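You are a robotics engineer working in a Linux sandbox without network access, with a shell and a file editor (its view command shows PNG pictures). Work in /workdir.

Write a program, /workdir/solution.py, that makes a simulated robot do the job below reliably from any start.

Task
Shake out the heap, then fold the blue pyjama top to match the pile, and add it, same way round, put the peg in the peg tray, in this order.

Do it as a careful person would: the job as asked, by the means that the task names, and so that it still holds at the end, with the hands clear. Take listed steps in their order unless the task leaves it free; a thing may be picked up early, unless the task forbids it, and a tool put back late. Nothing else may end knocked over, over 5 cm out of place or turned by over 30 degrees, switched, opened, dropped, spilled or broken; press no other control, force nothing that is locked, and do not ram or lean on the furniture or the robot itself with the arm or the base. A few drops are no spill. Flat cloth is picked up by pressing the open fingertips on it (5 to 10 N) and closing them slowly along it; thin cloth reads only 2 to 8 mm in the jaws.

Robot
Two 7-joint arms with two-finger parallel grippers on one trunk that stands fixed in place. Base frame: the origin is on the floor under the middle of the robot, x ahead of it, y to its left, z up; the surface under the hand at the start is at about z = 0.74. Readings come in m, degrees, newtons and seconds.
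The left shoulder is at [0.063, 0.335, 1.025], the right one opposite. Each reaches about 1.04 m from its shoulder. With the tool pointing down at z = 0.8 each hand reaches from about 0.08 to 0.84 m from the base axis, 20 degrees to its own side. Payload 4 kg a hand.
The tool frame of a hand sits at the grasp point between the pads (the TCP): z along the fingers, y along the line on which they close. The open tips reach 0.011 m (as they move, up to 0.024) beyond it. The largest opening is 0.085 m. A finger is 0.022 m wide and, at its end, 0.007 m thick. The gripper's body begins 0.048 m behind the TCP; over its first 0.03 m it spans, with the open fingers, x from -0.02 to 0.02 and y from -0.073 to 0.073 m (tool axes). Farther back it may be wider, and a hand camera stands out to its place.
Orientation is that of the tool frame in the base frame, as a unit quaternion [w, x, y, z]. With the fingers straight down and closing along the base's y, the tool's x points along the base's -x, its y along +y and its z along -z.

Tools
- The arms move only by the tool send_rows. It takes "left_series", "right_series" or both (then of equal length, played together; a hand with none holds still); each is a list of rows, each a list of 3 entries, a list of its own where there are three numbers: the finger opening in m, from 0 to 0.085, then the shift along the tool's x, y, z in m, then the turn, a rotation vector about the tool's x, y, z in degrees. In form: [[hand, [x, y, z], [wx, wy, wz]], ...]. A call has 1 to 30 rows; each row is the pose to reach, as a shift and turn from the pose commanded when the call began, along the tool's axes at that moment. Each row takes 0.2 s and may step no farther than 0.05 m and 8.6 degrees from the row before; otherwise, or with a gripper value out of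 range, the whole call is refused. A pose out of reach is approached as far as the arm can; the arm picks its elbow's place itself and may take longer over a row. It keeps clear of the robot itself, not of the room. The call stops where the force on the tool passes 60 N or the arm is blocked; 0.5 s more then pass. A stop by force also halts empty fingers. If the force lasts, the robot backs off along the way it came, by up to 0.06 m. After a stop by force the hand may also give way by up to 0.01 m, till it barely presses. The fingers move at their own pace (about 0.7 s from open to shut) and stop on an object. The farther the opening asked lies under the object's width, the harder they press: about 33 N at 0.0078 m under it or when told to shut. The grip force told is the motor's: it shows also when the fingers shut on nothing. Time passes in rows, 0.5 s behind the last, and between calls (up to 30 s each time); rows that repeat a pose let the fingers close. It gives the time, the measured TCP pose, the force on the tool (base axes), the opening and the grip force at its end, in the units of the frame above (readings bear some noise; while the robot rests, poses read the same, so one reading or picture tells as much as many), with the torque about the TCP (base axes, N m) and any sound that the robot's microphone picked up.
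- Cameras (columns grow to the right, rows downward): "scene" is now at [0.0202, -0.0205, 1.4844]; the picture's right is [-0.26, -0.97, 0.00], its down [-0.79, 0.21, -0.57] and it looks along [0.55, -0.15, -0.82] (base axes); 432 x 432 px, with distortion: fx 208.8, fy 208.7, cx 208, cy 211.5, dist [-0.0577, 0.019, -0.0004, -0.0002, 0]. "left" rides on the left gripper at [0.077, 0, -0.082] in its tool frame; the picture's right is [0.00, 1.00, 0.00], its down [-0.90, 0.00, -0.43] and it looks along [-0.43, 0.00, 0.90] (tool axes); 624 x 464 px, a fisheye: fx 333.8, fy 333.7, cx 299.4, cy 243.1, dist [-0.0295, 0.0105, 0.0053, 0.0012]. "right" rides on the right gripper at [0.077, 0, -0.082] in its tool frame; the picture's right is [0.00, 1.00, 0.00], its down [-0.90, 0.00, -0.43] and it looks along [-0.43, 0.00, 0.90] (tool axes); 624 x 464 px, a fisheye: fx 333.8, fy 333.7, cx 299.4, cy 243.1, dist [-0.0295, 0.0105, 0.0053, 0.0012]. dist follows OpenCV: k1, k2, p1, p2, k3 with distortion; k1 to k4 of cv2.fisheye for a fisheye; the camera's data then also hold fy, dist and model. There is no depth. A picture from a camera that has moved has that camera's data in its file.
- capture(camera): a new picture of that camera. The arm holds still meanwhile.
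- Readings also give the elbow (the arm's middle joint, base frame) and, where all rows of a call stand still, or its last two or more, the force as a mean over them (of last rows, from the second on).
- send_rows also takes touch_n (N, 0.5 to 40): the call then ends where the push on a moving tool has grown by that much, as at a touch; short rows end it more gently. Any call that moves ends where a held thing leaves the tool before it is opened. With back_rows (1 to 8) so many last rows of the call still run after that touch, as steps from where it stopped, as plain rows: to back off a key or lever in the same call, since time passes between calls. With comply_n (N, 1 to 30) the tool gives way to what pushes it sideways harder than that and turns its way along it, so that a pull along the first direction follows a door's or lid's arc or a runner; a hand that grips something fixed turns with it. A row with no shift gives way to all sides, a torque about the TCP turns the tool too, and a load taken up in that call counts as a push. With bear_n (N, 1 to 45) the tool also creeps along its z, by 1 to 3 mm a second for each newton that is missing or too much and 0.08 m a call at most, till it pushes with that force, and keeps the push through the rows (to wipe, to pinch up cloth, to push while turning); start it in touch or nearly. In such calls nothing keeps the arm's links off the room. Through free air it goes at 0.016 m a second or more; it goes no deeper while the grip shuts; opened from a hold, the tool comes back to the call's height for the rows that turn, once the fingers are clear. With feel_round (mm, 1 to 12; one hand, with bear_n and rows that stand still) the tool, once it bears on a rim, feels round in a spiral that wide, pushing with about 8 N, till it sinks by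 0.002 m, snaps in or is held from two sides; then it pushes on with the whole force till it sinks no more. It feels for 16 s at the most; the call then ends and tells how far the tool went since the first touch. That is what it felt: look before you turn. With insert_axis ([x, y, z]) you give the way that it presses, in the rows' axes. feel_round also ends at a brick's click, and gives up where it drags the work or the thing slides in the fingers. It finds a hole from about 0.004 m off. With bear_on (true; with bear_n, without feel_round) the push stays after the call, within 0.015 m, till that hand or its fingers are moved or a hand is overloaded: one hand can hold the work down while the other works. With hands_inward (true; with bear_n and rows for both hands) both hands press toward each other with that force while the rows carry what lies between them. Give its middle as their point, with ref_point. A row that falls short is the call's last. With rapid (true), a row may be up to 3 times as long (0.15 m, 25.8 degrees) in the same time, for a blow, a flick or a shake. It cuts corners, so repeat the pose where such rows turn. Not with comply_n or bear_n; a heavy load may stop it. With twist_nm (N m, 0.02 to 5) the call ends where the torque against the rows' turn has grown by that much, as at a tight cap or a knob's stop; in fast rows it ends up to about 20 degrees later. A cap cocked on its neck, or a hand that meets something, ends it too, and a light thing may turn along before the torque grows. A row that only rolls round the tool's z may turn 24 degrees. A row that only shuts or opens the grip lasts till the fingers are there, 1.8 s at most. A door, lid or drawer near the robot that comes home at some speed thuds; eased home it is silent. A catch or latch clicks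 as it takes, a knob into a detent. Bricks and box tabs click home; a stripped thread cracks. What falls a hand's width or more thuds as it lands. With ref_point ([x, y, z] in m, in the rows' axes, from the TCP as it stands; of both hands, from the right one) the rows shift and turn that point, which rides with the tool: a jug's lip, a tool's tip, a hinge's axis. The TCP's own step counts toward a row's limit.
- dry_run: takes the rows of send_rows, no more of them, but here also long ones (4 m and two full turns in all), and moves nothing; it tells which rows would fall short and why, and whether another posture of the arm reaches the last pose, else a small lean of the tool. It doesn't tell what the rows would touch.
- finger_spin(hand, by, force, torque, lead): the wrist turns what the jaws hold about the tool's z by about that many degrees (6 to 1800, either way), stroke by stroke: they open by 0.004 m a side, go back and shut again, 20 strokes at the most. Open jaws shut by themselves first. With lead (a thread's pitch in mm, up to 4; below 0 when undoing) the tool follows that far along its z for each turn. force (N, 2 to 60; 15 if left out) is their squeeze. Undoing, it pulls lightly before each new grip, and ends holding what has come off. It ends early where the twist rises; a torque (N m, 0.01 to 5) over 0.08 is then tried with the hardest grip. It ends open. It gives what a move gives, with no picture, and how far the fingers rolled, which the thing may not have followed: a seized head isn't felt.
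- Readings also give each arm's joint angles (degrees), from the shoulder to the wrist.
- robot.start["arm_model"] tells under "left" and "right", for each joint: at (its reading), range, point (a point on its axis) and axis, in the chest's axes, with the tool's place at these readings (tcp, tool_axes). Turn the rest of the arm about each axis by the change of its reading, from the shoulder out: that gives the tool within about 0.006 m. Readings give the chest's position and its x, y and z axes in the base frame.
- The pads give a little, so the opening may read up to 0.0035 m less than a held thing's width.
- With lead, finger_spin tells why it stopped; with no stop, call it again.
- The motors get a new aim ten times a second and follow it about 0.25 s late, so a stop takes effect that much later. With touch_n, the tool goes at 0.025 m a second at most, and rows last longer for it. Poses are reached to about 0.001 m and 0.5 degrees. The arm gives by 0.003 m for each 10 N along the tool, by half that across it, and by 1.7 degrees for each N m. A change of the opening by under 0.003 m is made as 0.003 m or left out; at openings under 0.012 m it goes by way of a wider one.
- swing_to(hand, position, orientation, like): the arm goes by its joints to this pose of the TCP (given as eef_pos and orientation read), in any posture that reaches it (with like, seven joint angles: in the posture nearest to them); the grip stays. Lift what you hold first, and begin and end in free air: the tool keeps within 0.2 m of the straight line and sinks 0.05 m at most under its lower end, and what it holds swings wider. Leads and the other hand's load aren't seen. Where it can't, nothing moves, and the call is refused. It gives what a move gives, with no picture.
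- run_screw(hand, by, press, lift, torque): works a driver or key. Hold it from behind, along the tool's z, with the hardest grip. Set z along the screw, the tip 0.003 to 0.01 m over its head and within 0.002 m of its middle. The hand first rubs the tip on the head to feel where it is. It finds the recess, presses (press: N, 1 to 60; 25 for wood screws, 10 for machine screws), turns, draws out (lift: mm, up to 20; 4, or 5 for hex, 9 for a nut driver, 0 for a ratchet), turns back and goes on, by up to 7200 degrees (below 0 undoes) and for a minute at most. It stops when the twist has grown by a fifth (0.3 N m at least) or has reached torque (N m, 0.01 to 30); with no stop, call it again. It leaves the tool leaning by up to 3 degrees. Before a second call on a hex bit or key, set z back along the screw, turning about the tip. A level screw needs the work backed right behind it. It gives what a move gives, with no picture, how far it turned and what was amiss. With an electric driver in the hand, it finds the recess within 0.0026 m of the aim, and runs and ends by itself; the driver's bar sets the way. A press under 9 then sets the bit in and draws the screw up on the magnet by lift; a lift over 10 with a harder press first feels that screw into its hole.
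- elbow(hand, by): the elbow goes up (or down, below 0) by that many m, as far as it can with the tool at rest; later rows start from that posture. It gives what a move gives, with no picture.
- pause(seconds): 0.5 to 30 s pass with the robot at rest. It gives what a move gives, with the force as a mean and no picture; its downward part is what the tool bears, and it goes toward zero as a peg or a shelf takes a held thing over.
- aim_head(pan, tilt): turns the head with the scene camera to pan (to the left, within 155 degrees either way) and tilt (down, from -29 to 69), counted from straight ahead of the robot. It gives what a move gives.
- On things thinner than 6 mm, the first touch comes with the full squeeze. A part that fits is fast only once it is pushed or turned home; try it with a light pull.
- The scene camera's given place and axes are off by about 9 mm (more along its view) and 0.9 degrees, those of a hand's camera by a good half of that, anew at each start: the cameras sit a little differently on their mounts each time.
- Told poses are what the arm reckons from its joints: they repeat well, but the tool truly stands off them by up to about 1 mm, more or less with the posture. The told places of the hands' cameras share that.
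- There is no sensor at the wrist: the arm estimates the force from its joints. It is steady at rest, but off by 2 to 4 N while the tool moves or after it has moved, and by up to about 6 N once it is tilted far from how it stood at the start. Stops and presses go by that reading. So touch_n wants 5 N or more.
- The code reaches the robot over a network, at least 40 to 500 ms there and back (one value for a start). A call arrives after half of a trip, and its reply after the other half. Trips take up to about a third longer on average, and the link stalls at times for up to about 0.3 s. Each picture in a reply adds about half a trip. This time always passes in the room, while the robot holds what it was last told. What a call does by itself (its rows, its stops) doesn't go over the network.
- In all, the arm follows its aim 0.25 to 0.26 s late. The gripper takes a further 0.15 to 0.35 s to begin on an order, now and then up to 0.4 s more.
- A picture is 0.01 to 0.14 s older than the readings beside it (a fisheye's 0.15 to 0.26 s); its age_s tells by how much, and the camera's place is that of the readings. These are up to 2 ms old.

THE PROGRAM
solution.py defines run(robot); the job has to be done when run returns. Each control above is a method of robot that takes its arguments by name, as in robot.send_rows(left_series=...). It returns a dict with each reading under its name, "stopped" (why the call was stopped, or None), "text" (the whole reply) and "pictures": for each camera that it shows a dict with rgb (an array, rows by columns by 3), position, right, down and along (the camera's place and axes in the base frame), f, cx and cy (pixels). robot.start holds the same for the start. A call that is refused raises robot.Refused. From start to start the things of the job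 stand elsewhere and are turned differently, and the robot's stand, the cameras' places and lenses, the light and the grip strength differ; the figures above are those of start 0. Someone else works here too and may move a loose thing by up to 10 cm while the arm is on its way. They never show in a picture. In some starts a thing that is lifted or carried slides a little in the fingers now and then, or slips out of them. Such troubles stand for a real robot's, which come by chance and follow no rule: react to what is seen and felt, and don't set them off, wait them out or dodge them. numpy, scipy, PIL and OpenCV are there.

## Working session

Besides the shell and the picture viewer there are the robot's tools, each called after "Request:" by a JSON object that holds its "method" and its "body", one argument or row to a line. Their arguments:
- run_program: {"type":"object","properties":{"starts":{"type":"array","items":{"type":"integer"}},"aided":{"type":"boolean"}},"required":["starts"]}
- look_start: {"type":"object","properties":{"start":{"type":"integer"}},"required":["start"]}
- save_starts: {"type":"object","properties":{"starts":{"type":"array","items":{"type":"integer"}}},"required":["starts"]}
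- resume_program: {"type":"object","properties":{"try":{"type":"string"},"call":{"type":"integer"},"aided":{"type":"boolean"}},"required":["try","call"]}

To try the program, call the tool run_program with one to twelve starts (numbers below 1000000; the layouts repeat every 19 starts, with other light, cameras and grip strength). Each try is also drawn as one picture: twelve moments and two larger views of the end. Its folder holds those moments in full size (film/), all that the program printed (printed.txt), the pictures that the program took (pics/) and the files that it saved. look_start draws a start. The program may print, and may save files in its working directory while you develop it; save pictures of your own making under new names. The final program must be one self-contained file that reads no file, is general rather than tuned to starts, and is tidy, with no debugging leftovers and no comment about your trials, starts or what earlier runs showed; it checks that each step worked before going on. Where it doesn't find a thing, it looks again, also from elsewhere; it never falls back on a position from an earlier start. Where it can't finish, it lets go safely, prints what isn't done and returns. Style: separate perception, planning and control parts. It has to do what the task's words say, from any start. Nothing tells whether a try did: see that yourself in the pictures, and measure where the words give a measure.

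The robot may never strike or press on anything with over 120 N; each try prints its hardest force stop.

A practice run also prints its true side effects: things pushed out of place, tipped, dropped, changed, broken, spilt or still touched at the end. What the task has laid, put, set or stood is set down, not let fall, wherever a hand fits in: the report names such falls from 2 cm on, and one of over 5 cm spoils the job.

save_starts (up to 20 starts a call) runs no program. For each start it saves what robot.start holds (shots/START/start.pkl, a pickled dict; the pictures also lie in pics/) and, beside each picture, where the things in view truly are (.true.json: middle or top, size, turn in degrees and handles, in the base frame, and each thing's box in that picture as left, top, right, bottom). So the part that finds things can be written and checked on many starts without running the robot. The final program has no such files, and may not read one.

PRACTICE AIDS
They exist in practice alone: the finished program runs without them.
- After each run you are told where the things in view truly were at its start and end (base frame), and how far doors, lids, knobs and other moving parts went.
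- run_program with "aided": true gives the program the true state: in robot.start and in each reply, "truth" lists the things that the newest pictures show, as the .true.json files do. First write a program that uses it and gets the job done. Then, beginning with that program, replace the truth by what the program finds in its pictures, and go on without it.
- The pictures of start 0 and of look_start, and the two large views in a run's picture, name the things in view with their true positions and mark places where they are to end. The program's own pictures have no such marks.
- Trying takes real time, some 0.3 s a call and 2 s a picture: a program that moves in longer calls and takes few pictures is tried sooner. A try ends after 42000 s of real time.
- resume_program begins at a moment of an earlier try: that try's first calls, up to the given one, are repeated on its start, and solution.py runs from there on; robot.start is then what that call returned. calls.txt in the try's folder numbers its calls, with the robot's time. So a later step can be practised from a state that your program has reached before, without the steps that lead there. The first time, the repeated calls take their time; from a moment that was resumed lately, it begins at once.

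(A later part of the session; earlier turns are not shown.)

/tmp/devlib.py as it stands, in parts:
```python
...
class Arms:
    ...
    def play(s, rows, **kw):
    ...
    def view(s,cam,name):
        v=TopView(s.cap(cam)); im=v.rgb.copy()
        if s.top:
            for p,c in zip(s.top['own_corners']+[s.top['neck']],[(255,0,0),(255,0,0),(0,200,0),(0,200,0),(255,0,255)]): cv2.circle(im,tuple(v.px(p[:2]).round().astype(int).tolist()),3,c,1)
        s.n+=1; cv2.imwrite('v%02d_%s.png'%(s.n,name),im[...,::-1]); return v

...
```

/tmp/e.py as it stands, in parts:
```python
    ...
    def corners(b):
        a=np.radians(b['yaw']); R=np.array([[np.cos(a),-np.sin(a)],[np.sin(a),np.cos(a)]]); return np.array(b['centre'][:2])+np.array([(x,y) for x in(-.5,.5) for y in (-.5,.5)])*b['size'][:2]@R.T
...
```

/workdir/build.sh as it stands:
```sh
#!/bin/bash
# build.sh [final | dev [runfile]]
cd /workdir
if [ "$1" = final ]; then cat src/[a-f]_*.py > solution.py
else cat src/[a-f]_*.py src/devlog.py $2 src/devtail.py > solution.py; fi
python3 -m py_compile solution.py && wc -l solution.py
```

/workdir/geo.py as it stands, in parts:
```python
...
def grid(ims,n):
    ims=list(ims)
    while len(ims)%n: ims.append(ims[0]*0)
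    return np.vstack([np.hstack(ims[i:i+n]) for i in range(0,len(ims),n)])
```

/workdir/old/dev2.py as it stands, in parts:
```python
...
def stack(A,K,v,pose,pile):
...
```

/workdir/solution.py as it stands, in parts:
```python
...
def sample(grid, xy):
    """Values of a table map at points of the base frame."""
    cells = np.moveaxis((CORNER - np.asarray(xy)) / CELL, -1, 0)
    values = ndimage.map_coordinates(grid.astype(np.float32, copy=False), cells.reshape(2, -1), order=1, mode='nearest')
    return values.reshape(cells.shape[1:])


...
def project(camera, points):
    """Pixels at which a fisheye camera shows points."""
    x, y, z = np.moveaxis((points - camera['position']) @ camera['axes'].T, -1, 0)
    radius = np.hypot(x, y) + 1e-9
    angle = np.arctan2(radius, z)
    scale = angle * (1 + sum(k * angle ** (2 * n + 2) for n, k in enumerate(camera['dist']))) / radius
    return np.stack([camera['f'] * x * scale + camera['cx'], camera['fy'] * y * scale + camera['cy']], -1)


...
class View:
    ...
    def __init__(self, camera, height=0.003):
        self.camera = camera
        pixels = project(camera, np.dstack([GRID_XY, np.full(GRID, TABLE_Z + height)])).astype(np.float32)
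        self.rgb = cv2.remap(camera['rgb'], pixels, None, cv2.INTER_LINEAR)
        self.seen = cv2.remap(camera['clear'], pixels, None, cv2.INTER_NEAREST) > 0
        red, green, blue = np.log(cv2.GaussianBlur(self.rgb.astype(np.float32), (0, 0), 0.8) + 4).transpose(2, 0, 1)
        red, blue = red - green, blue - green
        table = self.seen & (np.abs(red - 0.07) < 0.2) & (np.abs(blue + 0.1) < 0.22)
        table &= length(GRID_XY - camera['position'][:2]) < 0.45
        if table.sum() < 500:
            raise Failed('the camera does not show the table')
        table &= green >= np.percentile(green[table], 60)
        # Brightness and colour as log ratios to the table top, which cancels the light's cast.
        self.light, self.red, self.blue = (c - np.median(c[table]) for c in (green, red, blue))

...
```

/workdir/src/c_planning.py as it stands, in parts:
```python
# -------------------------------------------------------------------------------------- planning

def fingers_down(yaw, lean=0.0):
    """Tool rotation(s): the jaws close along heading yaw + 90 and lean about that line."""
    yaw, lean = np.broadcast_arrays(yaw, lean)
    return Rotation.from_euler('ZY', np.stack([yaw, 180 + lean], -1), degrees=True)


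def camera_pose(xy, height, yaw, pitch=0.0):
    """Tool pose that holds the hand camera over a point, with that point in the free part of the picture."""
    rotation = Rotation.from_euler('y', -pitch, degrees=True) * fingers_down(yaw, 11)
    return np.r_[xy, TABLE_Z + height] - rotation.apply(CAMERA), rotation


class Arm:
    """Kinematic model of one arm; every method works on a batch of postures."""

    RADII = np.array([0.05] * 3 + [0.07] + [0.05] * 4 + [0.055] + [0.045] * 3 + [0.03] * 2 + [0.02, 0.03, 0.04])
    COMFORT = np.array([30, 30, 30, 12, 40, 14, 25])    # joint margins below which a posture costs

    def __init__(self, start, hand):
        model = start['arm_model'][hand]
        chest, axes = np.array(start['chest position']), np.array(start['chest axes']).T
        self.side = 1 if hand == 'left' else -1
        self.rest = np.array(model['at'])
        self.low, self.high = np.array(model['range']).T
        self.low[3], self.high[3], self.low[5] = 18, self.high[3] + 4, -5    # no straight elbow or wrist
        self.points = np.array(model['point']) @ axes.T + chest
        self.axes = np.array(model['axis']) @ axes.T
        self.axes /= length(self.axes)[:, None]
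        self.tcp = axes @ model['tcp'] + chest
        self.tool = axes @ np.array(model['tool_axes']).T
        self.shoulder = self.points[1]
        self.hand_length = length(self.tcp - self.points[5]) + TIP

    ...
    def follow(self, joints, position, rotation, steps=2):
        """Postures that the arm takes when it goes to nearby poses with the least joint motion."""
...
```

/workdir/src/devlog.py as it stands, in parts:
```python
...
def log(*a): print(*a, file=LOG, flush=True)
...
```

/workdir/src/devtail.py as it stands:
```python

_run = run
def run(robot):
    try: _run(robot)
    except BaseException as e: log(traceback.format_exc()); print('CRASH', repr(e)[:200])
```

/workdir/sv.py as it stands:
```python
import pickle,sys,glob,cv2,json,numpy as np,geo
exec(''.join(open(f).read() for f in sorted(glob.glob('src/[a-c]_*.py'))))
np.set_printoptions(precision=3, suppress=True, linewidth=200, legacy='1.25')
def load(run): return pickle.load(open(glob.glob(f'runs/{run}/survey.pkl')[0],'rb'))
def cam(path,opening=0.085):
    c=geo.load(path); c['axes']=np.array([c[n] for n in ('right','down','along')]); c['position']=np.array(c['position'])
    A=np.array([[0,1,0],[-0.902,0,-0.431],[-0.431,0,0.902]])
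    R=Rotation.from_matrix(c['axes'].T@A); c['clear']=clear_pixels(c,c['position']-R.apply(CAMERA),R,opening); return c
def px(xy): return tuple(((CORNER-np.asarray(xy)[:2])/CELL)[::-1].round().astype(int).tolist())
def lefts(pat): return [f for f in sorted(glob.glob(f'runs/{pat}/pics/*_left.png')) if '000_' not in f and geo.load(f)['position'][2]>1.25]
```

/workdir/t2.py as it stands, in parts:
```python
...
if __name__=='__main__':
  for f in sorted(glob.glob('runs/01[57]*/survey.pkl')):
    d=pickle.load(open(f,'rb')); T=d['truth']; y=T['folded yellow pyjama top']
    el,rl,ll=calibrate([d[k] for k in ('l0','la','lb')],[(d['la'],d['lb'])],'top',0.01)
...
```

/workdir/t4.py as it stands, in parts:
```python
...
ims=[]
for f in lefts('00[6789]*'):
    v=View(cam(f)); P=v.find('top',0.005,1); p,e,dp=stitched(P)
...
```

View /workdir/view/a.png

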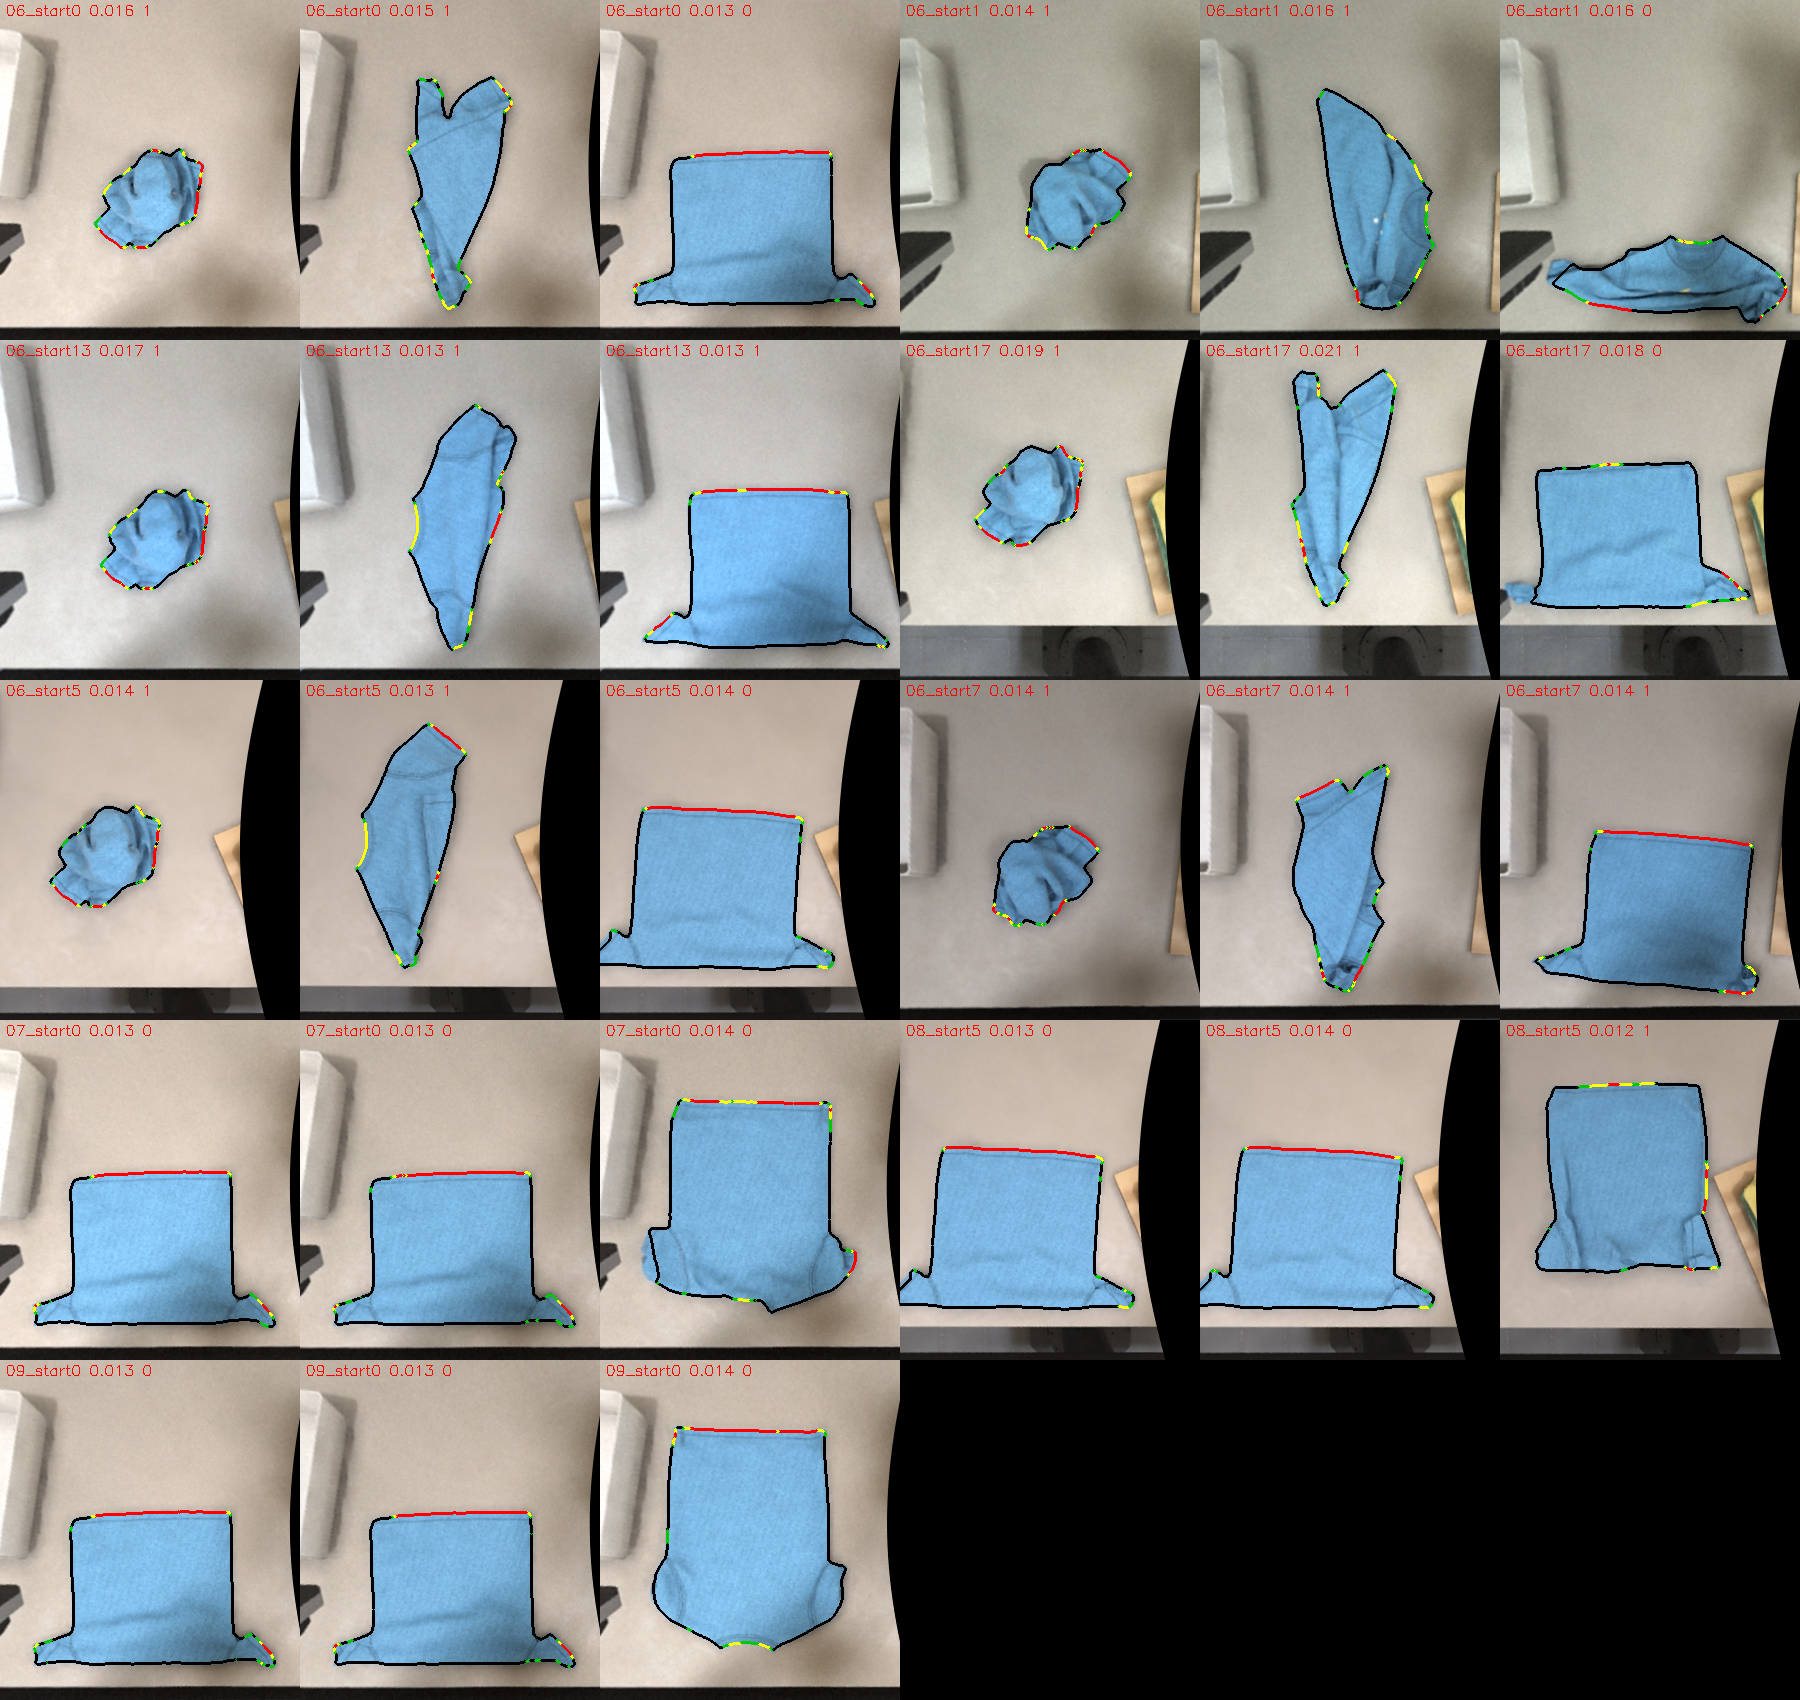

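```bash
cd /workdir && cat > src/a_head.py <<'E'
"""Shake out the blue pyjama top, fold it, add it to the pile, then put the peg in its tray.

The top is lifted, shaken and dragged out on the table until its hem shows. Held by the hem it is
laid flat on its front, collar toward the robot. Both sides are folded in and the hem is folded up
to the collar. Carrying the packet by its fold turns it over, so it reaches the pile front up.

Lengths are in m, angles in degrees; a height is counted from the table top.
"""
from collections import namedtuple
from itertools import permutations, product

import cv2
import numpy as np
from scipy import ndimage, optimize
from scipy.spatial.transform import Rotation

HANDS = ('left', 'right')
SIDE = {'left': 1, 'right': -1}
TABLE_Z = 0.74
UP = np.array([0.0, 0.0, 1.0])
OPEN = 0.085
TIP = 0.024                                # the nearly shut fingertips reach this far beyond the TCP
CAMERA = np.array([0.077, 0.0, -0.082])    # a hand camera's place in the tool frame

# The cut of half a pyjama top lying flat, without its sleeve: u runs from the hem to the collar, w across.
CUT = {'hem': [(0.0, 0.0), (0.0, 0.151)],
       'side': [(0.0, 0.151), (0.1, 0.159), (0.25, 0.161)],
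       'shoulder': [(0.432, 0.0), (0.443, 0.055), (0.395, 0.137)]}


class Failed(Exception):
    """A step did not work; the text says what went wrong."""


def unit(degrees):
    return np.array([np.cos(np.radians(degrees)), np.sin(np.radians(degrees))])


def heading(vector):
    return np.degrees(np.arctan2(vector[1], vector[0]))


def wrapped(degrees, period=360):
    return (degrees + period / 2) % period - period / 2


def length(vectors):
    return np.linalg.norm(vectors, axis=-1)


def above(xy, height):
    return np.r_[xy, TABLE_Z + height]


def spaced(line, step):
    """Points at even steps along a polyline."""
    line = np.asarray(line, float)
    way = np.r_[0, np.cumsum(length(np.diff(line, axis=0)))]
    stops = np.linspace(0, way[-1], int(way[-1] / step) + 1)
    return np.stack([np.interp(stops, way, column) for column in line.T], 1)


class Frame:
    """An origin on the table with axes u and w; u points along angle, w to the left of it."""

    def __init__(self, x, y, angle):
        self.origin, self.angle = np.array([x, y]), angle
        self.axes = np.array([unit(angle), unit(angle + 90)])

    def world(self, uw):
        return self.origin + np.asarray(uw) @ self.axes

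    def local(self, xy):
        return (np.asarray(xy) - self.origin) @ self.axes.T


E
cat > src/b_perception.py <<'E'
# ------------------------------------------------------------------------------------ perception

CELL, GRID, CORNER = 0.002, (500, 750), np.array([1.05, 0.7])
GRID_XY = CORNER - np.indices(GRID).transpose(1, 2, 0) * CELL

# What a thing looks like: a test on its red and blue (see View), its least and largest area, its outline's height.
Looks = namedtuple('Looks', 'test least most height')
LOOKS = {'top': Looks(lambda red, blue: (blue - red > 0.42) & (blue > -0.28 * red), 0.006, 0.3, 0.004),
         'pile': Looks(lambda red, blue: (blue < -0.2) & (red < -0.3 * blue) & (red > -0.3), 0.006, 0.1, 0.04),
         'peg': Looks(lambda red, blue: (red > 0.35) & (blue > -0.2), 0.0002, 0.003, 0.012),
         'tray': Looks(lambda red, blue: (red < -0.6) & (np.abs(blue) < -0.28 * red), 0.002, 0.03, 0.03),
         'print': Looks(lambda red, blue: (blue < -0.12) & (red < 0.05), 0.0001, 0.005, 0.004)}

Hem = namedtuple('Hem', 'frame corners slack')    # corners: by the sign of w; slack: its length beyond their distance
Pile = namedtuple('Pile', 'frame size height patch')    # u points to the collar


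def sample(grid, xy):
    """Values of a table map at points of the base frame."""
    cells = np.moveaxis((CORNER - np.asarray(xy)) / CELL, -1, 0)
    values = ndimage.map_coordinates(grid.astype(np.float32, copy=False), cells.reshape(2, -1), order=1, mode='nearest')
    return values.reshape(cells.shape[1:])


def distance_to(mask):
    return cv2.distanceTransform((~mask).astype(np.uint8), cv2.DIST_L2, cv2.DIST_MASK_PRECISE).clip(0, 1000) * CELL


def project(camera, points):
    """Pixels at which a fisheye camera shows points."""
    x, y, z = np.moveaxis((points - camera['position']) @ camera['axes'].T, -1, 0)
    radius = np.hypot(x, y) + 1e-9
    angle = np.arctan2(radius, z)
    scale = angle * (1 + sum(k * angle ** (2 * n + 2) for n, k in enumerate(camera['dist']))) / radius
    return np.stack([camera['f'] * x * scale + camera['cx'], camera['fy'] * y * scale + camera['cy']], -1)


def clear_pixels(camera, position, rotation, opening):
    """The part of a hand camera's picture that the lens covers and the gripper leaves free."""
    clear = np.zeros(camera['rgb'].shape[:2], np.uint8)
    cv2.circle(clear, (round(camera['cx']), round(camera['cy'])), round(camera['f']), 1, -1)
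    clear[:3] = clear[-3:] = clear[:, :3] = clear[:, -3:] = 0
    finger = (-0.016, 0.016), (opening / 2 - 0.006, opening / 2 + 0.014), (-0.035, 0.028 - 0.14 * opening)
    linkage = (-0.02, 0.022), (opening / 4, 0.08), (-0.06, -0.018)
    body = (-0.03, 0.03), (0.0, 0.04), (-0.07, -0.04)
    for (xs, ys, zs), side in product((finger, linkage, body), (1, -1)):
        pixels = project(camera, position + rotation.apply(list(product(xs, side * np.linspace(*ys, 4), zs))))
        cv2.fillConvexPoly(clear, cv2.convexHull(pixels.astype(np.int32)), 0)
    return clear


def remounted(camera, error):
    """The camera's data with a shift and a turn along its own axes put right."""
    return {**camera, 'position': camera['position'] + error[:3] @ camera['axes'],
            'axes': Rotation.from_rotvec(error[3:]).as_matrix() @ camera['axes']}


class View:
    """A picture redrawn as a map of the level plane at a height."""

    def __init__(self, camera, height):
        self.camera, self.height = camera, height
        pixels = project(camera, np.dstack([GRID_XY, np.full(GRID, TABLE_Z + height)])).astype(np.float32)
        self.rgb = cv2.remap(camera['rgb'], pixels, None, cv2.INTER_LINEAR)
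        self.seen = cv2.remap(camera['clear'], pixels, None, cv2.INTER_NEAREST) > 0
        red, green, blue = np.log(cv2.GaussianBlur(self.rgb.astype(np.float32), (0, 0), 0.8) + 4).transpose(2, 0, 1)
        red, blue = red - green, blue - green
        table = self.seen & (np.abs(red - 0.07) < 0.2) & (np.abs(blue + 0.1) < 0.22)
        table &= length(GRID_XY - camera['position'][:2]) < 0.45
        if table.sum() < 500:
            raise Failed('the camera does not show the table')
        table &= green >= np.percentile(green[table], 60)
        # Brightness and colour as log ratios to the table top, which cancels the light's cast.
        self.light, self.red, self.blue = (c - np.median(c[table]) for c in (green, red, blue))

    def colour(self, name):
        mask = LOOKS[name].test(self.red, self.blue) & self.seen & (self.light > -2.3)
        return cv2.morphologyEx(cv2.medianBlur(mask.astype(np.uint8), 3), cv2.MORPH_CLOSE, np.ones((3, 3))) > 0

    def find(self, name):
        """The largest patch that looks like the thing, or None."""
        contours = cv2.findContours(self.colour(name).astype(np.uint8), cv2.RETR_EXTERNAL, cv2.CHAIN_APPROX_NONE)[0]
        contours = [c for c in contours if LOOKS[name].least < cv2.contourArea(c) * CELL ** 2 < LOOKS[name].most]
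        return Patch(self, max(contours, key=cv2.contourArea)) if contours else None

    def still_shows(self, name, patch):
        """Whether a thing lies where an earlier view had it, as far as this view reaches."""
        now = self.colour(name)
        return now.sum() > 0.2 * len(patch.points) and (patch.distance[now] < 0.007).mean() > 0.9

    def table_edge(self):
        """Points along the near edge of the table; none if it does not show."""
        usable = distance_to(~self.seen) > 0.01
        drop = -np.gradient(cv2.GaussianBlur(np.exp(self.light), (0, 0), 1.5), axis=0) * usable
        share = (ndimage.maximum_filter1d(drop, 7, axis=0) > 0.03).sum(1) / np.maximum(usable.sum(1), 120)
        if share[:-16].max() < 0.7:
            return np.zeros((0, 2))
        first = np.argmax(share > 0.7)
        band = drop[first:first + 14]
        columns = np.flatnonzero(band.max(0) > 0.03)
        rows = first + band.argmax(0)[columns]
        before, peak, after = (drop[rows + k, columns] for k in (-1, 0, 1))
        rows = rows + np.clip(0.5 * (before - after) / (before - 2 * peak + after - 1e-9), -1, 1)
        points = CORNER - np.c_[rows, columns] * CELL
        return points[np.abs(points[:, 0] - np.median(points[:, 0])) < 0.004]

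    def sharp_outlines(self):
        """Where things with long, crisp outlines stand; shadows are softer."""
        slope = np.hypot(*np.gradient(cv2.GaussianBlur(self.light, (0, 0), 1.0)))
        crisp = slope - cv2.GaussianBlur(slope, (0, 0), 4) > 0.012
        labels, _ = ndimage.label(crisp & (distance_to(~self.seen) > 0.01), np.ones((3, 3)))
        return (np.bincount(labels.ravel())[labels] > 80) & (labels > 0)


class Patch:
    """The area that one thing covers in a view. Its outline runs anticlockwise in steps of CELL."""

    def __init__(self, view, contour):
        self.view = view
        self.mask = cv2.drawContours(np.zeros(GRID, np.uint8), [contour], -1, 1, -1) > 0
        line = ndimage.gaussian_filter1d(CORNER - contour[:, 0, ::-1] * CELL, 1.2, axis=0, mode='wrap')
        self.outline = spaced(np.vstack([line, line[:1]]), CELL)[:-1]
        self.points = GRID_XY[self.mask]
        self.middle = self.points.mean(0)
        self.area = len(self.points) * CELL ** 2
        self.distance = distance_to(self.mask) - distance_to(~self.mask)
        self.whole = not (~view.seen & (self.distance < 0.005)).any()

    def rectangle(self, angle=None):
        """Frame and size of the smallest rectangle round the patch; u lies nearest to angle, or along the long side."""
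        middle, size, turned = cv2.minAreaRect(self.outline.astype(np.float32))
        angle = turned + 90 * (size[1] > size[0]) if angle is None else angle + wrapped(turned - angle, 90)
        frame = Frame(*middle, angle)
        return frame, np.ptp(frame.local(self.outline), axis=0) + CELL

    def span(self, frame, axis, at):
        """Least and greatest other coordinate of the patch where its u (axis 0) or w (axis 1) has a value."""
        local = frame.local(self.points)
        across = local[np.abs(local[:, axis] - at) < 0.007, 1 - axis]
        if not len(across):
            raise Failed('the top does not lie as it should')
        return np.array([across.min(), across.max()])

    def inside(self, xy, radius):
        """Middle of the part of the patch that lies round a point of its outline."""
        return self.points[length(self.points - xy) < radius].mean(0)

    def tips(self, widest):
        """Indices of the outline's outward corners that are sharper than widest."""
        back, ahead = (np.roll(self.outline, k, 0) - self.outline for k in (15, -15))
        angles = ndimage.gaussian_filter1d((heading(back.T) - heading(ahead.T)) % 360, 1, mode='wrap')
        return np.flatnonzero((angles == ndimage.minimum_filter1d(angles, 17, mode='wrap')) & (angles < widest))

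    def stitched(self):
        """For each point of the outline, whether a dark line of stitches runs just inside it."""
        inward = unit(heading((np.roll(self.outline, -6, 0) - np.roll(self.outline, 6, 0)).T) + 90).T
        light = sample(self.view.light, self.outline[:, None] + inward[:, None] * np.arange(0.005, 0.028, 0.001)[:, None])
        light = ndimage.uniform_filter1d(light, 15, axis=0, mode='wrap')
        return (np.minimum(light[:, :-10], light[:, 10:]) - light[:, 5:-5]).max(1) > 0.03

    def shows_print(self):
        """Whether the yellow moon on the top's front shows."""
        within = distance_to(self.distance > 0.04) > 0.043
        return (self.view.colour('print') & within).sum() * CELL ** 2 > LOOKS['print'].least


def mount_error(cameras, name):
    """How a hand camera truly sits on its mount.

    All pictures must agree on the table's edge, and the last two, taken from one point half a turn
    apart, also on the middle of a thing.
    """
    def seen_anew(camera, error, xy, height):
        rays = (np.c_[xy, np.full(len(xy), TABLE_Z + height)] - camera['position']) @ camera['axes'].T
        camera = remounted(camera, error)
        rays = rays @ camera['axes']
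        return (camera['position'] + rays * (TABLE_Z + height - camera['position'][2]) / rays[:, 2:])[:, :2]

    def misfits(error):
        parts = [error / [0.005, 0.005, 0.01, 0.007, 0.007, 0.005]]
        if edges:
            x = np.concatenate([seen_anew(camera, error, points, 0)[:, 0] for camera, points in edges])
            parts.append((x - x.mean()) / 0.002)
        if all(patch and patch.whole for patch in pair):
            first, second = (seen_anew(p.view.camera, error, p.middle[None], p.view.height)[0] for p in pair)
            parts.append((first - second) / 0.0005)
        return np.concatenate(parts)

    edges = [(camera, View(camera, 0).table_edge()) for camera in cameras]
    edges = [(camera, points[::len(points) // 12]) for camera, points in edges if len(points) > 50]
    pair = [View(camera, LOOKS[name].height).find(name) for camera in cameras[-2:]]
    return optimize.least_squares(misfits, np.zeros(6), x_scale=0.01, loss='soft_l1').x


def outline_height(first, second):
    """The height at which two views from different places agree on the middle of a thing."""
    slopes = [(p.view.camera['position'][:2] - p.middle) / (p.view.camera['position'][2] - TABLE_Z - p.view.height)
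              for p in (first, second)]
    closing = slopes[0] - slopes[1]
    return first.view.height + (second.middle - first.middle) @ closing / (closing @ closing)


def read_pile(patch):
    """The pile's rectangle; its collar is at the end with the darker seams."""
    frame, size = patch.rectangle()
    seams = np.abs(patch.view.light - cv2.GaussianBlur(patch.view.light, (0, 0), 3))
    spots = np.array(list(product(np.linspace(0.2, 0.38, 20), np.linspace(-0.25, 0.25, 30)))) * size
    ahead, behind = (sample(seams, frame.world(spots * end)).mean() for end in (1, -1))
    frame = Frame(*frame.origin, wrapped(frame.angle + 180 * (behind > ahead)))
    return Pile(frame, size, patch.view.height + 0.01, patch)


def find_hem(top):
    """The hem, if it lies open: an edge of its length with stitches along it or with square corners."""
    stitched, count = top.stitched(), len(top.outline)
    best, found = 0.65, None
    for first, last in permutations(top.tips(140), 2):
        between = (first + np.arange((last - first) % count)) % count
        ends = top.outline[[first, last]]
        chord = length(ends[1] - ends[0])
        if not (0.24 < chord < 0.335 and len(between) * CELL < 1.12 * chord):
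            continue
        frame = Frame(*ends.mean(0), heading(ends[1] - ends[0]) + 90)
        sides = [frame.world(spaced([(0.03, w), (0.13, w)], 0.01)) for w in (chord / 2 + 0.005, -chord / 2 - 0.005)]
        square = (np.abs(sample(top.distance, sides)) < 0.02).mean(1).min()
        score = stitched[between].mean() + square - 3 * abs(chord - 2 * CUT['hem'][1][1])
        if score > best:
            best, found = score, Hem(frame, {1: ends[0], -1: ends[1]}, len(between) * CELL - chord)
    return found


def fit_cut(top, guess, folded=0):
    """Fit the cut to the outline, but for the side that is folded in. Gives its frame and how well its worst part fits."""
    parts = [spaced(line, 0.01) * (1, side) for line in CUT.values() for side in (1, -1)]
    parts = [part[part[:, 1] * folded < 0.07] for part in parts]
    points = np.vstack(parts)
    pose = optimize.least_squares(lambda pose: sample(top.distance, Frame(*pose).world(points)), [*guess.origin, guess.angle],
                                  jac='3-point', diff_step=1e-3, loss='soft_l1', f_scale=0.005, x_scale=[1, 1, 300]).x
    frame = Frame(*pose)
    return frame, min((np.abs(sample(top.distance, frame.world(part))) < 0.012).mean() for part in parts if len(part))


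E
cat > t5.py <<'E'
from sv import *
ims=[]
for f in sorted(glob.glob('runs/01[57]*/survey.pkl')):
    d=pickle.load(open(f,'rb')); T=d['truth']; y=T['folded yellow pyjama top']
    el=mount_error([d[k] for k in ('lt','la','lb')],'top'); er=mount_error([d[k] for k in ('r0','rc','ra','rb')],'pile')
    P=[View(remounted(d[k],er),0.04).find('pile') for k in ('rb','rc')]; h=outline_height(*P)
    pile=read_pile(View(remounted(d['rb'],er),h).find('pile'))
    v=View(remounted(d['lt'],el),0.004); top=v.find('top'); x0=np.median(v.table_edge()[:,0])
    o=[]
    for n,t in (('peg','peg'),('tray','peg tray')):
        p=View(remounted(d['r0'],er),LOOKS[n].height).find(n)
        if p and p.whole: fr,sz=p.rectangle(); o+=[n,((fr.origin-T[t]['centre'][:2])*1000).round(1),round(wrapped(fr.angle-T[t]['yaw']-90*(n=='tray'),180),1),sz]
    print(f.split('/')[1],(el*1000).round(),(er*1000).round(),'x0 %.4f heap %.4f h %.4f'%(x0,top.area,h),((pile.frame.origin-y['centre'][:2])*1000).round(1),round(wrapped(pile.frame.angle-y['yaw']-90),1),pile.size,*o)
    im=v.rgb.copy(); im[v.sharp_outlines()]=(255,0,0)
    for i in top.tips(120): cv2.circle(im,px(top.inside(top.outline[i],0.045)),3,(0,255,0),-1)
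    ims.append(cv2.resize(im[50:470,:500],None,fx=.7,fy=.7,interpolation=cv2.INTER_AREA))
cv2.imwrite('view/a.png',geo.grid(ims,5)[...,::-1])
for f in lefts('00[6789]*')+lefts('01[0-3]*'):
    v=View(cam(f),0.004); top=v.find('top'); hem=find_hem(top)
    if hem: fr,q=fit_cut(top,hem.frame)
    print(f[5:].replace('/pics',''),top.whole,top.shows_print(),'area %.3f'%top.area,hem and '%s %.0f slack %.3f fit %.2f %.1f'%(hem.frame.origin,hem.frame.angle,hem.slack,q,fr.angle))
E
python3 t5.py
```

```text
015_start15 [ 7.  2.  9.  1. -1.  2.] [ 4.  5.  5.  0. -5. -3.] x0 0.2931 heap 0.0282 h 0.0441 [-1.5  0.2] 0.5 [0.222 0.184] peg [-2.  -2.6] 1.6 [0.076 0.024]
017_start1 [ 0.  5.  4.  1.  5. -7.] [-6.  2. -3. -1.  1. -1.] x0 0.1947 heap 0.0284 h 0.0426 [-2.7  1.1] 0.8 [0.225 0.187]
017_start11 [3. 3. 5. 1. 1. 1.] [-1.  7. -3.  1.  1. -8.] x0 0.2444 heap 0.0286 h 0.0376 [-1.6  0.8] 0.7 [0.226 0.186] peg [-1.  -2.1] 2.9 [0.074 0.021] tray [-3.1 -0.3] 0.4 [0.14  0.102]
017_start17 [-4.  2. 14.  2.  7.  3.] [  5.   3. -16.   1.  -1.   1.] x0 0.2957 heap 0.0279 h 0.0422 [-1.2  1. ] 0.3 [0.224 0.185] peg [3.7 1. ] 0.6 [0.075 0.021] tray [-0.7  0.2] -0.0 [0.136 0.102]
017_start19 [  2.  -1. -12.  -1.  -1.  -1.] [ -0.   5. -27.  -3.  -6.  -2.] x0 0.1900 heap 0.0296 h 0.0455 [-1.8  2.6] -0.7 [0.225 0.189] tray [1.2 0.2] 0.8 [0.139 0.101]
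017_start23 [-1.  1.  3. -1.  2.  4.] [-2.  5. -5.  6.  4.  3.] x0 0.1953 heap 0.0282 h 0.0414 [-2.1  0.1] 0.4 [0.222 0.185]
017_start28 [ 5.  3.  7.  7.  1. -3.] [ -3.   7. -14.   1. -10.  -7.] x0 0.1945 heap 0.0292 h 0.0419 [-2.   0.5] 1.3 [0.226 0.187] peg [-0.8 -0.8] -2.4 [0.075 0.023]
017_start37 [ 5.  5. 11.  1.  1.  2.] [  3.   6. -12.   9.  -1.   7.] x0 0.1955 heap 0.0290 h 0.0428 [-1.4 -0.6] 1.3 [0.223 0.184] peg [-4.7 -0.8] -2.7 [0.069 0.018] tray [-2.2  1.2] 0.1 [0.134 0.099]
017_start6 [ 7.  3. 11. -4.  1.  2.] [  4.   3. -16.   1.  -8.  12.] x0 0.2427 heap 0.0287 h 0.0482 [-1. -0.] 0.0 [0.224 0.186] tray [-0.1 -2.5] 0.4 [0.134 0.107]
006_start0/004_left.png True False area 0.029 None
006_start0/016_left.png True False area 0.056 None
006_start0/033_left.png True False area 0.103 [0.536 0.107] 183 slack 0.004 fit 0.00 180.5
006_start1/005_left.png True False area 0.029 None
006_start1/016_left.png True False area 0.064 None
006_start1/032_left.png False False area 0.051 None
006_start13/005_left.png True False area 0.029 None
006_start13/017_left.png True False area 0.059 None
006_start13/033_left.png True False area 0.106 [0.543 0.072] 181 slack 0.003 fit 0.00 180.7
006_start17/005_left.png True False area 0.029 None
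006_start17/016_left.png True False area 0.057 None
006_start17/032_left.png False False area 0.097 [0.594 0.182] 183 slack 0.005 fit 0.00 186.0
006_start5/004_left.png True False area 0.030 None
006_start5/015_left.png True False area 0.060 None
006_start5/030_left.png False False area 0.111 [0.583 0.165] 176 slack 0.003 fit 0.00 172.2
006_start7/005_left.png True False area 0.029 None
006_start7/016_left.png True False area 0.058 None
006_start7/033_left.png True False area 0.102 [0.532 0.062] 174 slack 0.003 fit 0.00 174.1
007_start0/035_left.png True False area 0.103 [0.537 0.108] 183 slack 0.002 fit 0.00 180.8
007_start0/036_left.png True False area 0.103 [0.534 0.107] 183 slack 0.004 fit 0.00 180.4
007_start0/048_left.png False False area 0.135 [0.686 0.101] 179 slack 0.003 fit 0.19 178.7
008_start5/032_left.png True False area 0.111 [0.583 0.166] 177 slack 0.003 fit 0.00 172.5
008_start5/033_left.png False False area 0.111 [0.582 0.166] 176 slack 0.003 fit 0.00 172.2
008_start5/046_left.png True False area 0.117 [0.715 0.157] 180 slack 0.003 fit 0.00 184.5
009_start0/036_left.png True False area 0.103 [0.536 0.107] 183 slack 0.004 fit 0.00 180.6
009_start0/037_left.png True False area 0.103 [0.535 0.108] 183 slack 0.004 fit 0.00 180.7
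009_start0/049_left.png True False area 0.138 [0.71 0.11] 179 slack 0.003 fit 1.00 179.5
010_start0/054_left.png True False area 0.138 [0.711 0.11 ] 179 slack 0.003 fit 1.00 179.6
010_start0/069_left.png True False area 0.100 None
010_start0/084_left.png True False area 0.067 None
010_start0/098_left.png True False area 0.037 None
011_start0/054_left.png True False area 0.137 [0.711 0.11 ] 179 slack 0.003 fit 1.00 179.6
011_start0/072_left.png True False area 0.120 [0.648 0.103] 179 slack 0.002 fit 0.00 179.1
012_start0/055_left.png True False area 0.138 [0.711 0.111] 179 slack 0.002 fit 1.00 179.4
012_start0/074_left.png True False area 0.077 [0.622 0.064] 173 slack 0.005 fit 0.00 190.5
012_start0/088_left.png True False area 0.079 [0.623 0.062] 174 slack 0.008 fit 0.00 189.9
012_start0/102_left.png True False area 0.077 [0.623 0.048] 168 slack 0.004 fit 0.00 184.4
013_start0/055_left.png True False area 0.138 [0.711 0.111] 179 slack 0.002 fit 1.00 179.4
013_start0/074_left.png True False area 0.138 [0.625 0.104] 178 slack 0.002 fit 0.25 178.1
013_start0/088_left.png True False area 0.111 [0.629 0.121] 175 slack 0.003 fit 0.00 176.9
013_start0/102_left.png True False area 0.081 None
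013_start0/116_left.png True False area 0.042 None
```

View /workdir/view/a.png

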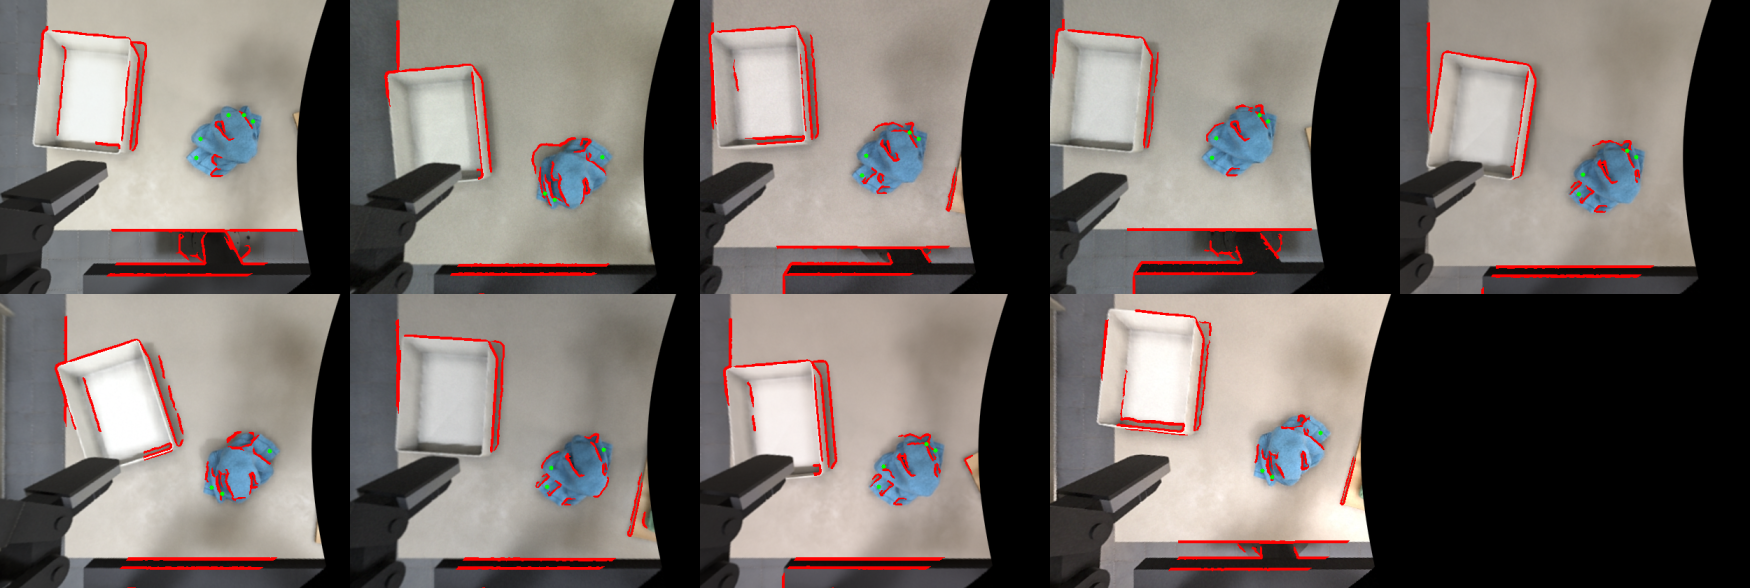

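```bash
cd /workdir && python3 - <<'E'
s=open('src/c_planning.py').read()
arm=s[s.index('class Arm:'):].rstrip()+'\n'
head='''# -------------------------------------------------------------------------------------- planning

# Where a hand's fingertips go: its pinch, then the points it carries to, with the turn about the vertical at each.
# The jaws close along heading closing, give or take play. A rigid load keeps the lean that it was taken with.
Way = namedtuple('Way', 'points turns closing play rigid', defaults=[False])
# The tool's poses for a way (first over the pinch, last over the end) and the posture to begin in.
Route = namedtuple('Route', 'poses posture')


def fingers_down(yaw, lean=0.0):
    """Tool rotation(s): the jaws close along heading yaw + 90 and lean about that line."""
    yaw, lean = np.broadcast_arrays(yaw, lean)
    return Rotation.from_euler('ZY', np.stack([yaw, 180 + lean], -1), degrees=True)


def camera_pose(xy, height, yaw, pitch=0.0):
    """Tool pose that holds the hand camera over a point, with that point in the free part of the picture."""
    rotation = Rotation.from_euler('y', -pitch, degrees=True) * fingers_down(yaw, 11)
    return above(xy, height) - rotation.apply(CAMERA), rotation


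'''
arm=arm.replace('''    COMFORT = np.array([30, 30, 30, 12, 40, 14, 25])    # joint margins below which a posture costs
''','''    TIP_BALL = 14
    COMFORT = np.array([30, 30, 30, 12, 40, 14, 25])    # joint margins below which a posture costs
    REACH = 0.3, 0.675                                  # easy distances of the wrist from the shoulder
''').replace("self.side = 1 if hand == 'left' else -1","self.side = SIDE[hand]")
arm+='''
    def within_reach(self, tip, rotation):
        """The rotations, leant to or from the shoulder as little as lets the fingertips reach a point."""
        leans = np.array(sorted(range(-39, 72, 3), key=abs))
        tilts = Rotation.from_rotvec(leans[:, None] * np.r_[unit(heading(tip - self.shoulder) - 90), 0], degrees=True)
        wrists = tip - self.hand_length * np.einsum('lij,nj->nli', tilts.as_matrix(), rotation.apply(UP))
        distances = length(wrists - self.shoulder)
        return tilts[np.abs(distances - distances.clip(*self.REACH)).argmin(1)] * rotation

    def vantage(self, xy, height, yaw=None, pitch=20):
        """A camera pose over a point, or as near to it as the arm easily reaches."""
        for share in np.arange(0, 0.8, 0.02):
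            pose = camera_pose(xy + share * (self.shoulder[:2] - xy), height, 180 - 90 * self.side if yaw is None else yaw, pitch)
            if length(pose[0] - pose[1].apply(UP) * (self.hand_length - TIP) - self.shoulder) < self.REACH[1]:
                break
        return pose


class Room:
    """What stands on the table, and the free lane in front of the robot in which the top is folded."""

    def __init__(self, edge, outlines, top, pile):
        self.edge, self.pile = edge, pile
        self.others = distance_to(outlines & (GRID_XY[..., 0] > edge + 0.03) & (top.distance > 0.06) & (pile.patch.distance > 0.08))
        xs, ys = edge + np.arange(0.03, 0.5, 0.02), np.arange(-0.1, 0.3, 0.01)
        self.lane = max(ys, key=lambda y: min(self.clearance([(x, y) for x in xs]).min(), 0.22) - 0.1 * abs(y - 0.03))
        self.hem_x = max(0.7, edge + 0.455)

    def clearance(self, xy):
        """Distance from the other things and from the board under the pile."""
        return np.minimum(sample(self.others, xy) + 0.01, sample(self.pile.patch.distance, xy) - 0.035)

    def support(self, xy):
        """Height of what cloth lies on at a point."""
        return self.pile.height if sample(self.pile.patch.distance, [xy])[0] < 0.012 else 0.0

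    def spot(self, x, gap=0.0):
        """The point at x nearest to the lane round which hands that far apart come down freely."""
        def cost(y):
            return abs(y - self.lane) + 5 * np.maximum(0, 0.04 - self.clearance([(x, y - gap / 2), (x, y + gap / 2)])).sum()

        return np.array([x, min(self.lane + np.arange(-0.1, 0.11, 0.01), key=cost)])

    def gaps(self, balls):
        """Free space round the balls of an arm; things of unknown height count as 0.1 tall."""
        heights = balls[..., 2] - TABLE_Z
        over_table = heights + (np.arange(len(Arm.RADII)) == Arm.TIP_BALL)
        return np.minimum.reduce([over_table, np.maximum(sample(self.others, balls[..., :2]) - 0.01, heights - 0.1),
                                  np.maximum(sample(self.pile.patch.distance, balls[..., :2]), heights - self.pile.height)]) - Arm.RADII


class Planner:
    """Chooses how the hands are held along their ways: clear of joint limits, the room and each other."""

    Option = namedtuple('Option', 'cost balls route')

    def __init__(self, arms, room):
        self.arms, self.room = arms, room

    def options(self, hand, way):
        """The cheapest routes for one hand."""
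        arm = self.arms[hand]
        offsets = [yaw for yaw in range(0, 360, 30) if abs(wrapped(yaw, 180)) <= way.play]
        leans = [(0, 1)] + list(product((-36, -24, -12, 12, 24, 36), (1,) if way.rigid else (1, 0)))
        offset, lean, kept, swivel = np.array([(o, *l, s) for o, l, s in product(offsets, leans, (0, 25, 50))], float).T
        points = [way.points[0] + 0.17 * UP, *way.points, way.points[-1] + 0.17 * UP]
        poses = []
        for index, (point, turn) in enumerate(zip(points, [0, *way.turns, way.turns[-1]])):
            rotation = fingers_down(way.closing - 90 + offset + turn, lean * kept if index > 1 else lean)
            if index in (0, len(points) - 1) or (index > 1 and not way.rigid):
                rotation = arm.within_reach(point, rotation)
            lowest_edge = 0.011 * np.abs(rotation.apply([1, 0, 0])[:, 2:])
            poses.append((point - TIP * rotation.apply(UP) + lowest_edge * UP, rotation))
        postures = joints = arm.posture(*poses[0], swivel)
        strain, balls = 0, []
        for (start, first), (end, last) in zip(poses, poses[1:]):
            for t in (0.3, 0.65, 1):
                position = start + (end - start) * t
                joints = arm.follow(joints, position, first * Rotation.from_rotvec((first.inv() * last).as_rotvec() * t))
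                balls.append(arm.balls(joints))
                margins = np.minimum(joints - arm.low, arm.high - joints)
                strain = np.maximum(strain, (np.maximum(0, 1 - margins / arm.COMFORT) ** 2).sum(1)
                                    + 300 * np.maximum(0, length(balls[-1][:, arm.TIP_BALL] - position) - 0.002))
        balls = np.stack(balls, 1).astype(np.float32)
        costs = (strain + np.maximum(0, 0.6 - self.room.gaps(balls).min((1, 2)) / 0.025) ** 2 + (lean / 45) ** 2 + swivel / 400
                 + (wrapped(offset, 180) / max(way.play, 1)) ** 2 * (0.5 if way.play < 90 else 0.1))
        return [self.Option(costs[i], balls[i], Route([(p[i], r[int(i)]) for p, r in poses], postures[i]))
                for i in np.argsort(costs)[:48]]

    def cheapest(self, ways):
        """Cost and routes for the ways of one hand or of both."""
        options = {hand: self.options(hand, way) for hand, way in ways.items()}
        best, routes = np.inf, None
        for choice in sorted(product(*options.values()), key=lambda choice: sum(option.cost for option in choice)):
            cost = sum(option.cost for option in choice)
            if cost > best:
                break
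            if len(choice) == 2:
                gap = (length(choice[0].balls[:, :, None] - choice[1].balls[:, None]) - Arm.RADII[:, None] - Arm.RADII).min()
                cost += 1.5 * max(0, 1 - gap / 0.05) ** 2
            if cost < best:
                best, routes = cost, {hand: option.route for hand, option in zip(options, choice)}
        return best, routes

    def routes(self, *alternatives):
        """Routes per hand for the cheapest of some sets of ways."""
        cost, routes = min(map(self.cheapest, alternatives), key=lambda plan: plan[0])
        if cost > 9:
            raise Failed('the arms cannot reach there')
        return routes


def pair_ways(grips, closing, play, stations):
    """Ways for two hands that hold cloth between them; a station is (middle, turn, gap, height)."""
    across = heading(grips['left'] - grips['right'])
    return {hand: Way([grips[hand]] + [above(middle + SIDE[hand] * gap / 2 * unit(across + turn), height)
                                       for middle, turn, gap, height in stations],
                      [0] + [station[1] for station in stations], closing, play) for hand in HANDS}


def raising(grips, goal, across, gap):
    """Three stations that lift the cloth clear to a goal, the left hand at heading across from the right."""
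    middle, line = (grips['left'] + grips['right'])[:2] / 2, grips['left'] - grips['right']
    turn = wrapped(across - heading(line))
    return [(0.9 * middle + 0.1 * goal, 0.1 * turn, min(gap, length(line)), 0.19),
            (0.45 * middle + 0.55 * goal, 0.55 * turn, gap, 0.38), (goal, turn, gap, 0.5)]


def grip_at(room, xy, height):
    return above(xy, room.support(xy) + height)


def ways_by_one_tip(room, top, tip):
    """Lift the top by a tip and drag it out toward the robot."""
    grip = top.inside(tip, 0.045)
    hang = room.spot(room.edge + 0.28)
    points = [grip_at(room, grip, 0.012), above(0.7 * grip + 0.3 * hang, 0.27), above(hang, 0.57)]
    points += [above(room.spot(room.edge + x), height) for x, height in ((0.56, 0.46), (0.4, 0.25), (0.08, 0.015))]
    return [{hand: Way(points, [0] * len(points), heading(grip - tip), 90)} for hand in HANDS]


def ways_by_two_tips(room, top, tips, widest=0.48):
    """Lift the top by two tips, stretch it and lay it out toward the robot."""
    alternatives = []
    for order in (tips, tips[::-1]):
        grips = {hand: grip_at(room, top.inside(tip, 0.045), 0.01) for hand, tip in zip(HANDS, order)}
        line = grips['left'] - grips['right']
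        stations = raising(grips, room.spot(room.edge + 0.3), 90, min(length(line), 0.4) - 0.02)
        hang, turn = stations[-1][:2]
        stations += [(hang, turn, widest, 0.5), (room.spot(room.edge + 0.52), turn, widest, 0.37),
                     (room.spot(room.edge + 0.35), turn, widest, 0.22), (room.spot(room.edge + 0.08, widest), turn, widest, 0.014)]
        if abs(turn) < 135:
            alternatives.append(pair_ways(grips, heading(line), 90, stations))
    return alternatives


def hem_grips(room, top, hem, right):
    """Where the hands pinch the hem, the right one at the corner whose w has that sign, and their gap once it is taut."""
    grips = {hand: grip_at(room, top.inside(hem.corners[-SIDE[hand] * right], 0.05), 0.005) for hand in HANDS}
    return grips, length(grips['left'] - grips['right']) + hem.slack


def ways_to_lay_flat(room, top, hem, right):
    """Lift the top by its hem and lay it down away from the robot."""
    grips, gap = hem_grips(room, top, hem, right)
    stations = raising(grips, np.array([room.hem_x - 0.42, room.lane]), 90, gap)
    stations += [(np.array([room.hem_x - back, room.lane]), stations[-1][1], gap, height)
                 for back, height in ((0.45, 0.44), (0.27, 0.31), (0.0, 0.012))]
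    return [pair_ways(grips, hem.frame.angle, 60, stations)]


def ways_to_turn_hem(room, top, hem, right):
    """Lay the hem along the lane, where the hands can change corners."""
    grips, gap = hem_grips(room, top, hem, right)
    middle = np.array([room.edge + 0.25, room.lane])
    alternatives = []
    for across, side in product((0, 180), (1, -1)):
        stations = raising(grips, middle, across, gap)
        turn = stations[-1][1]
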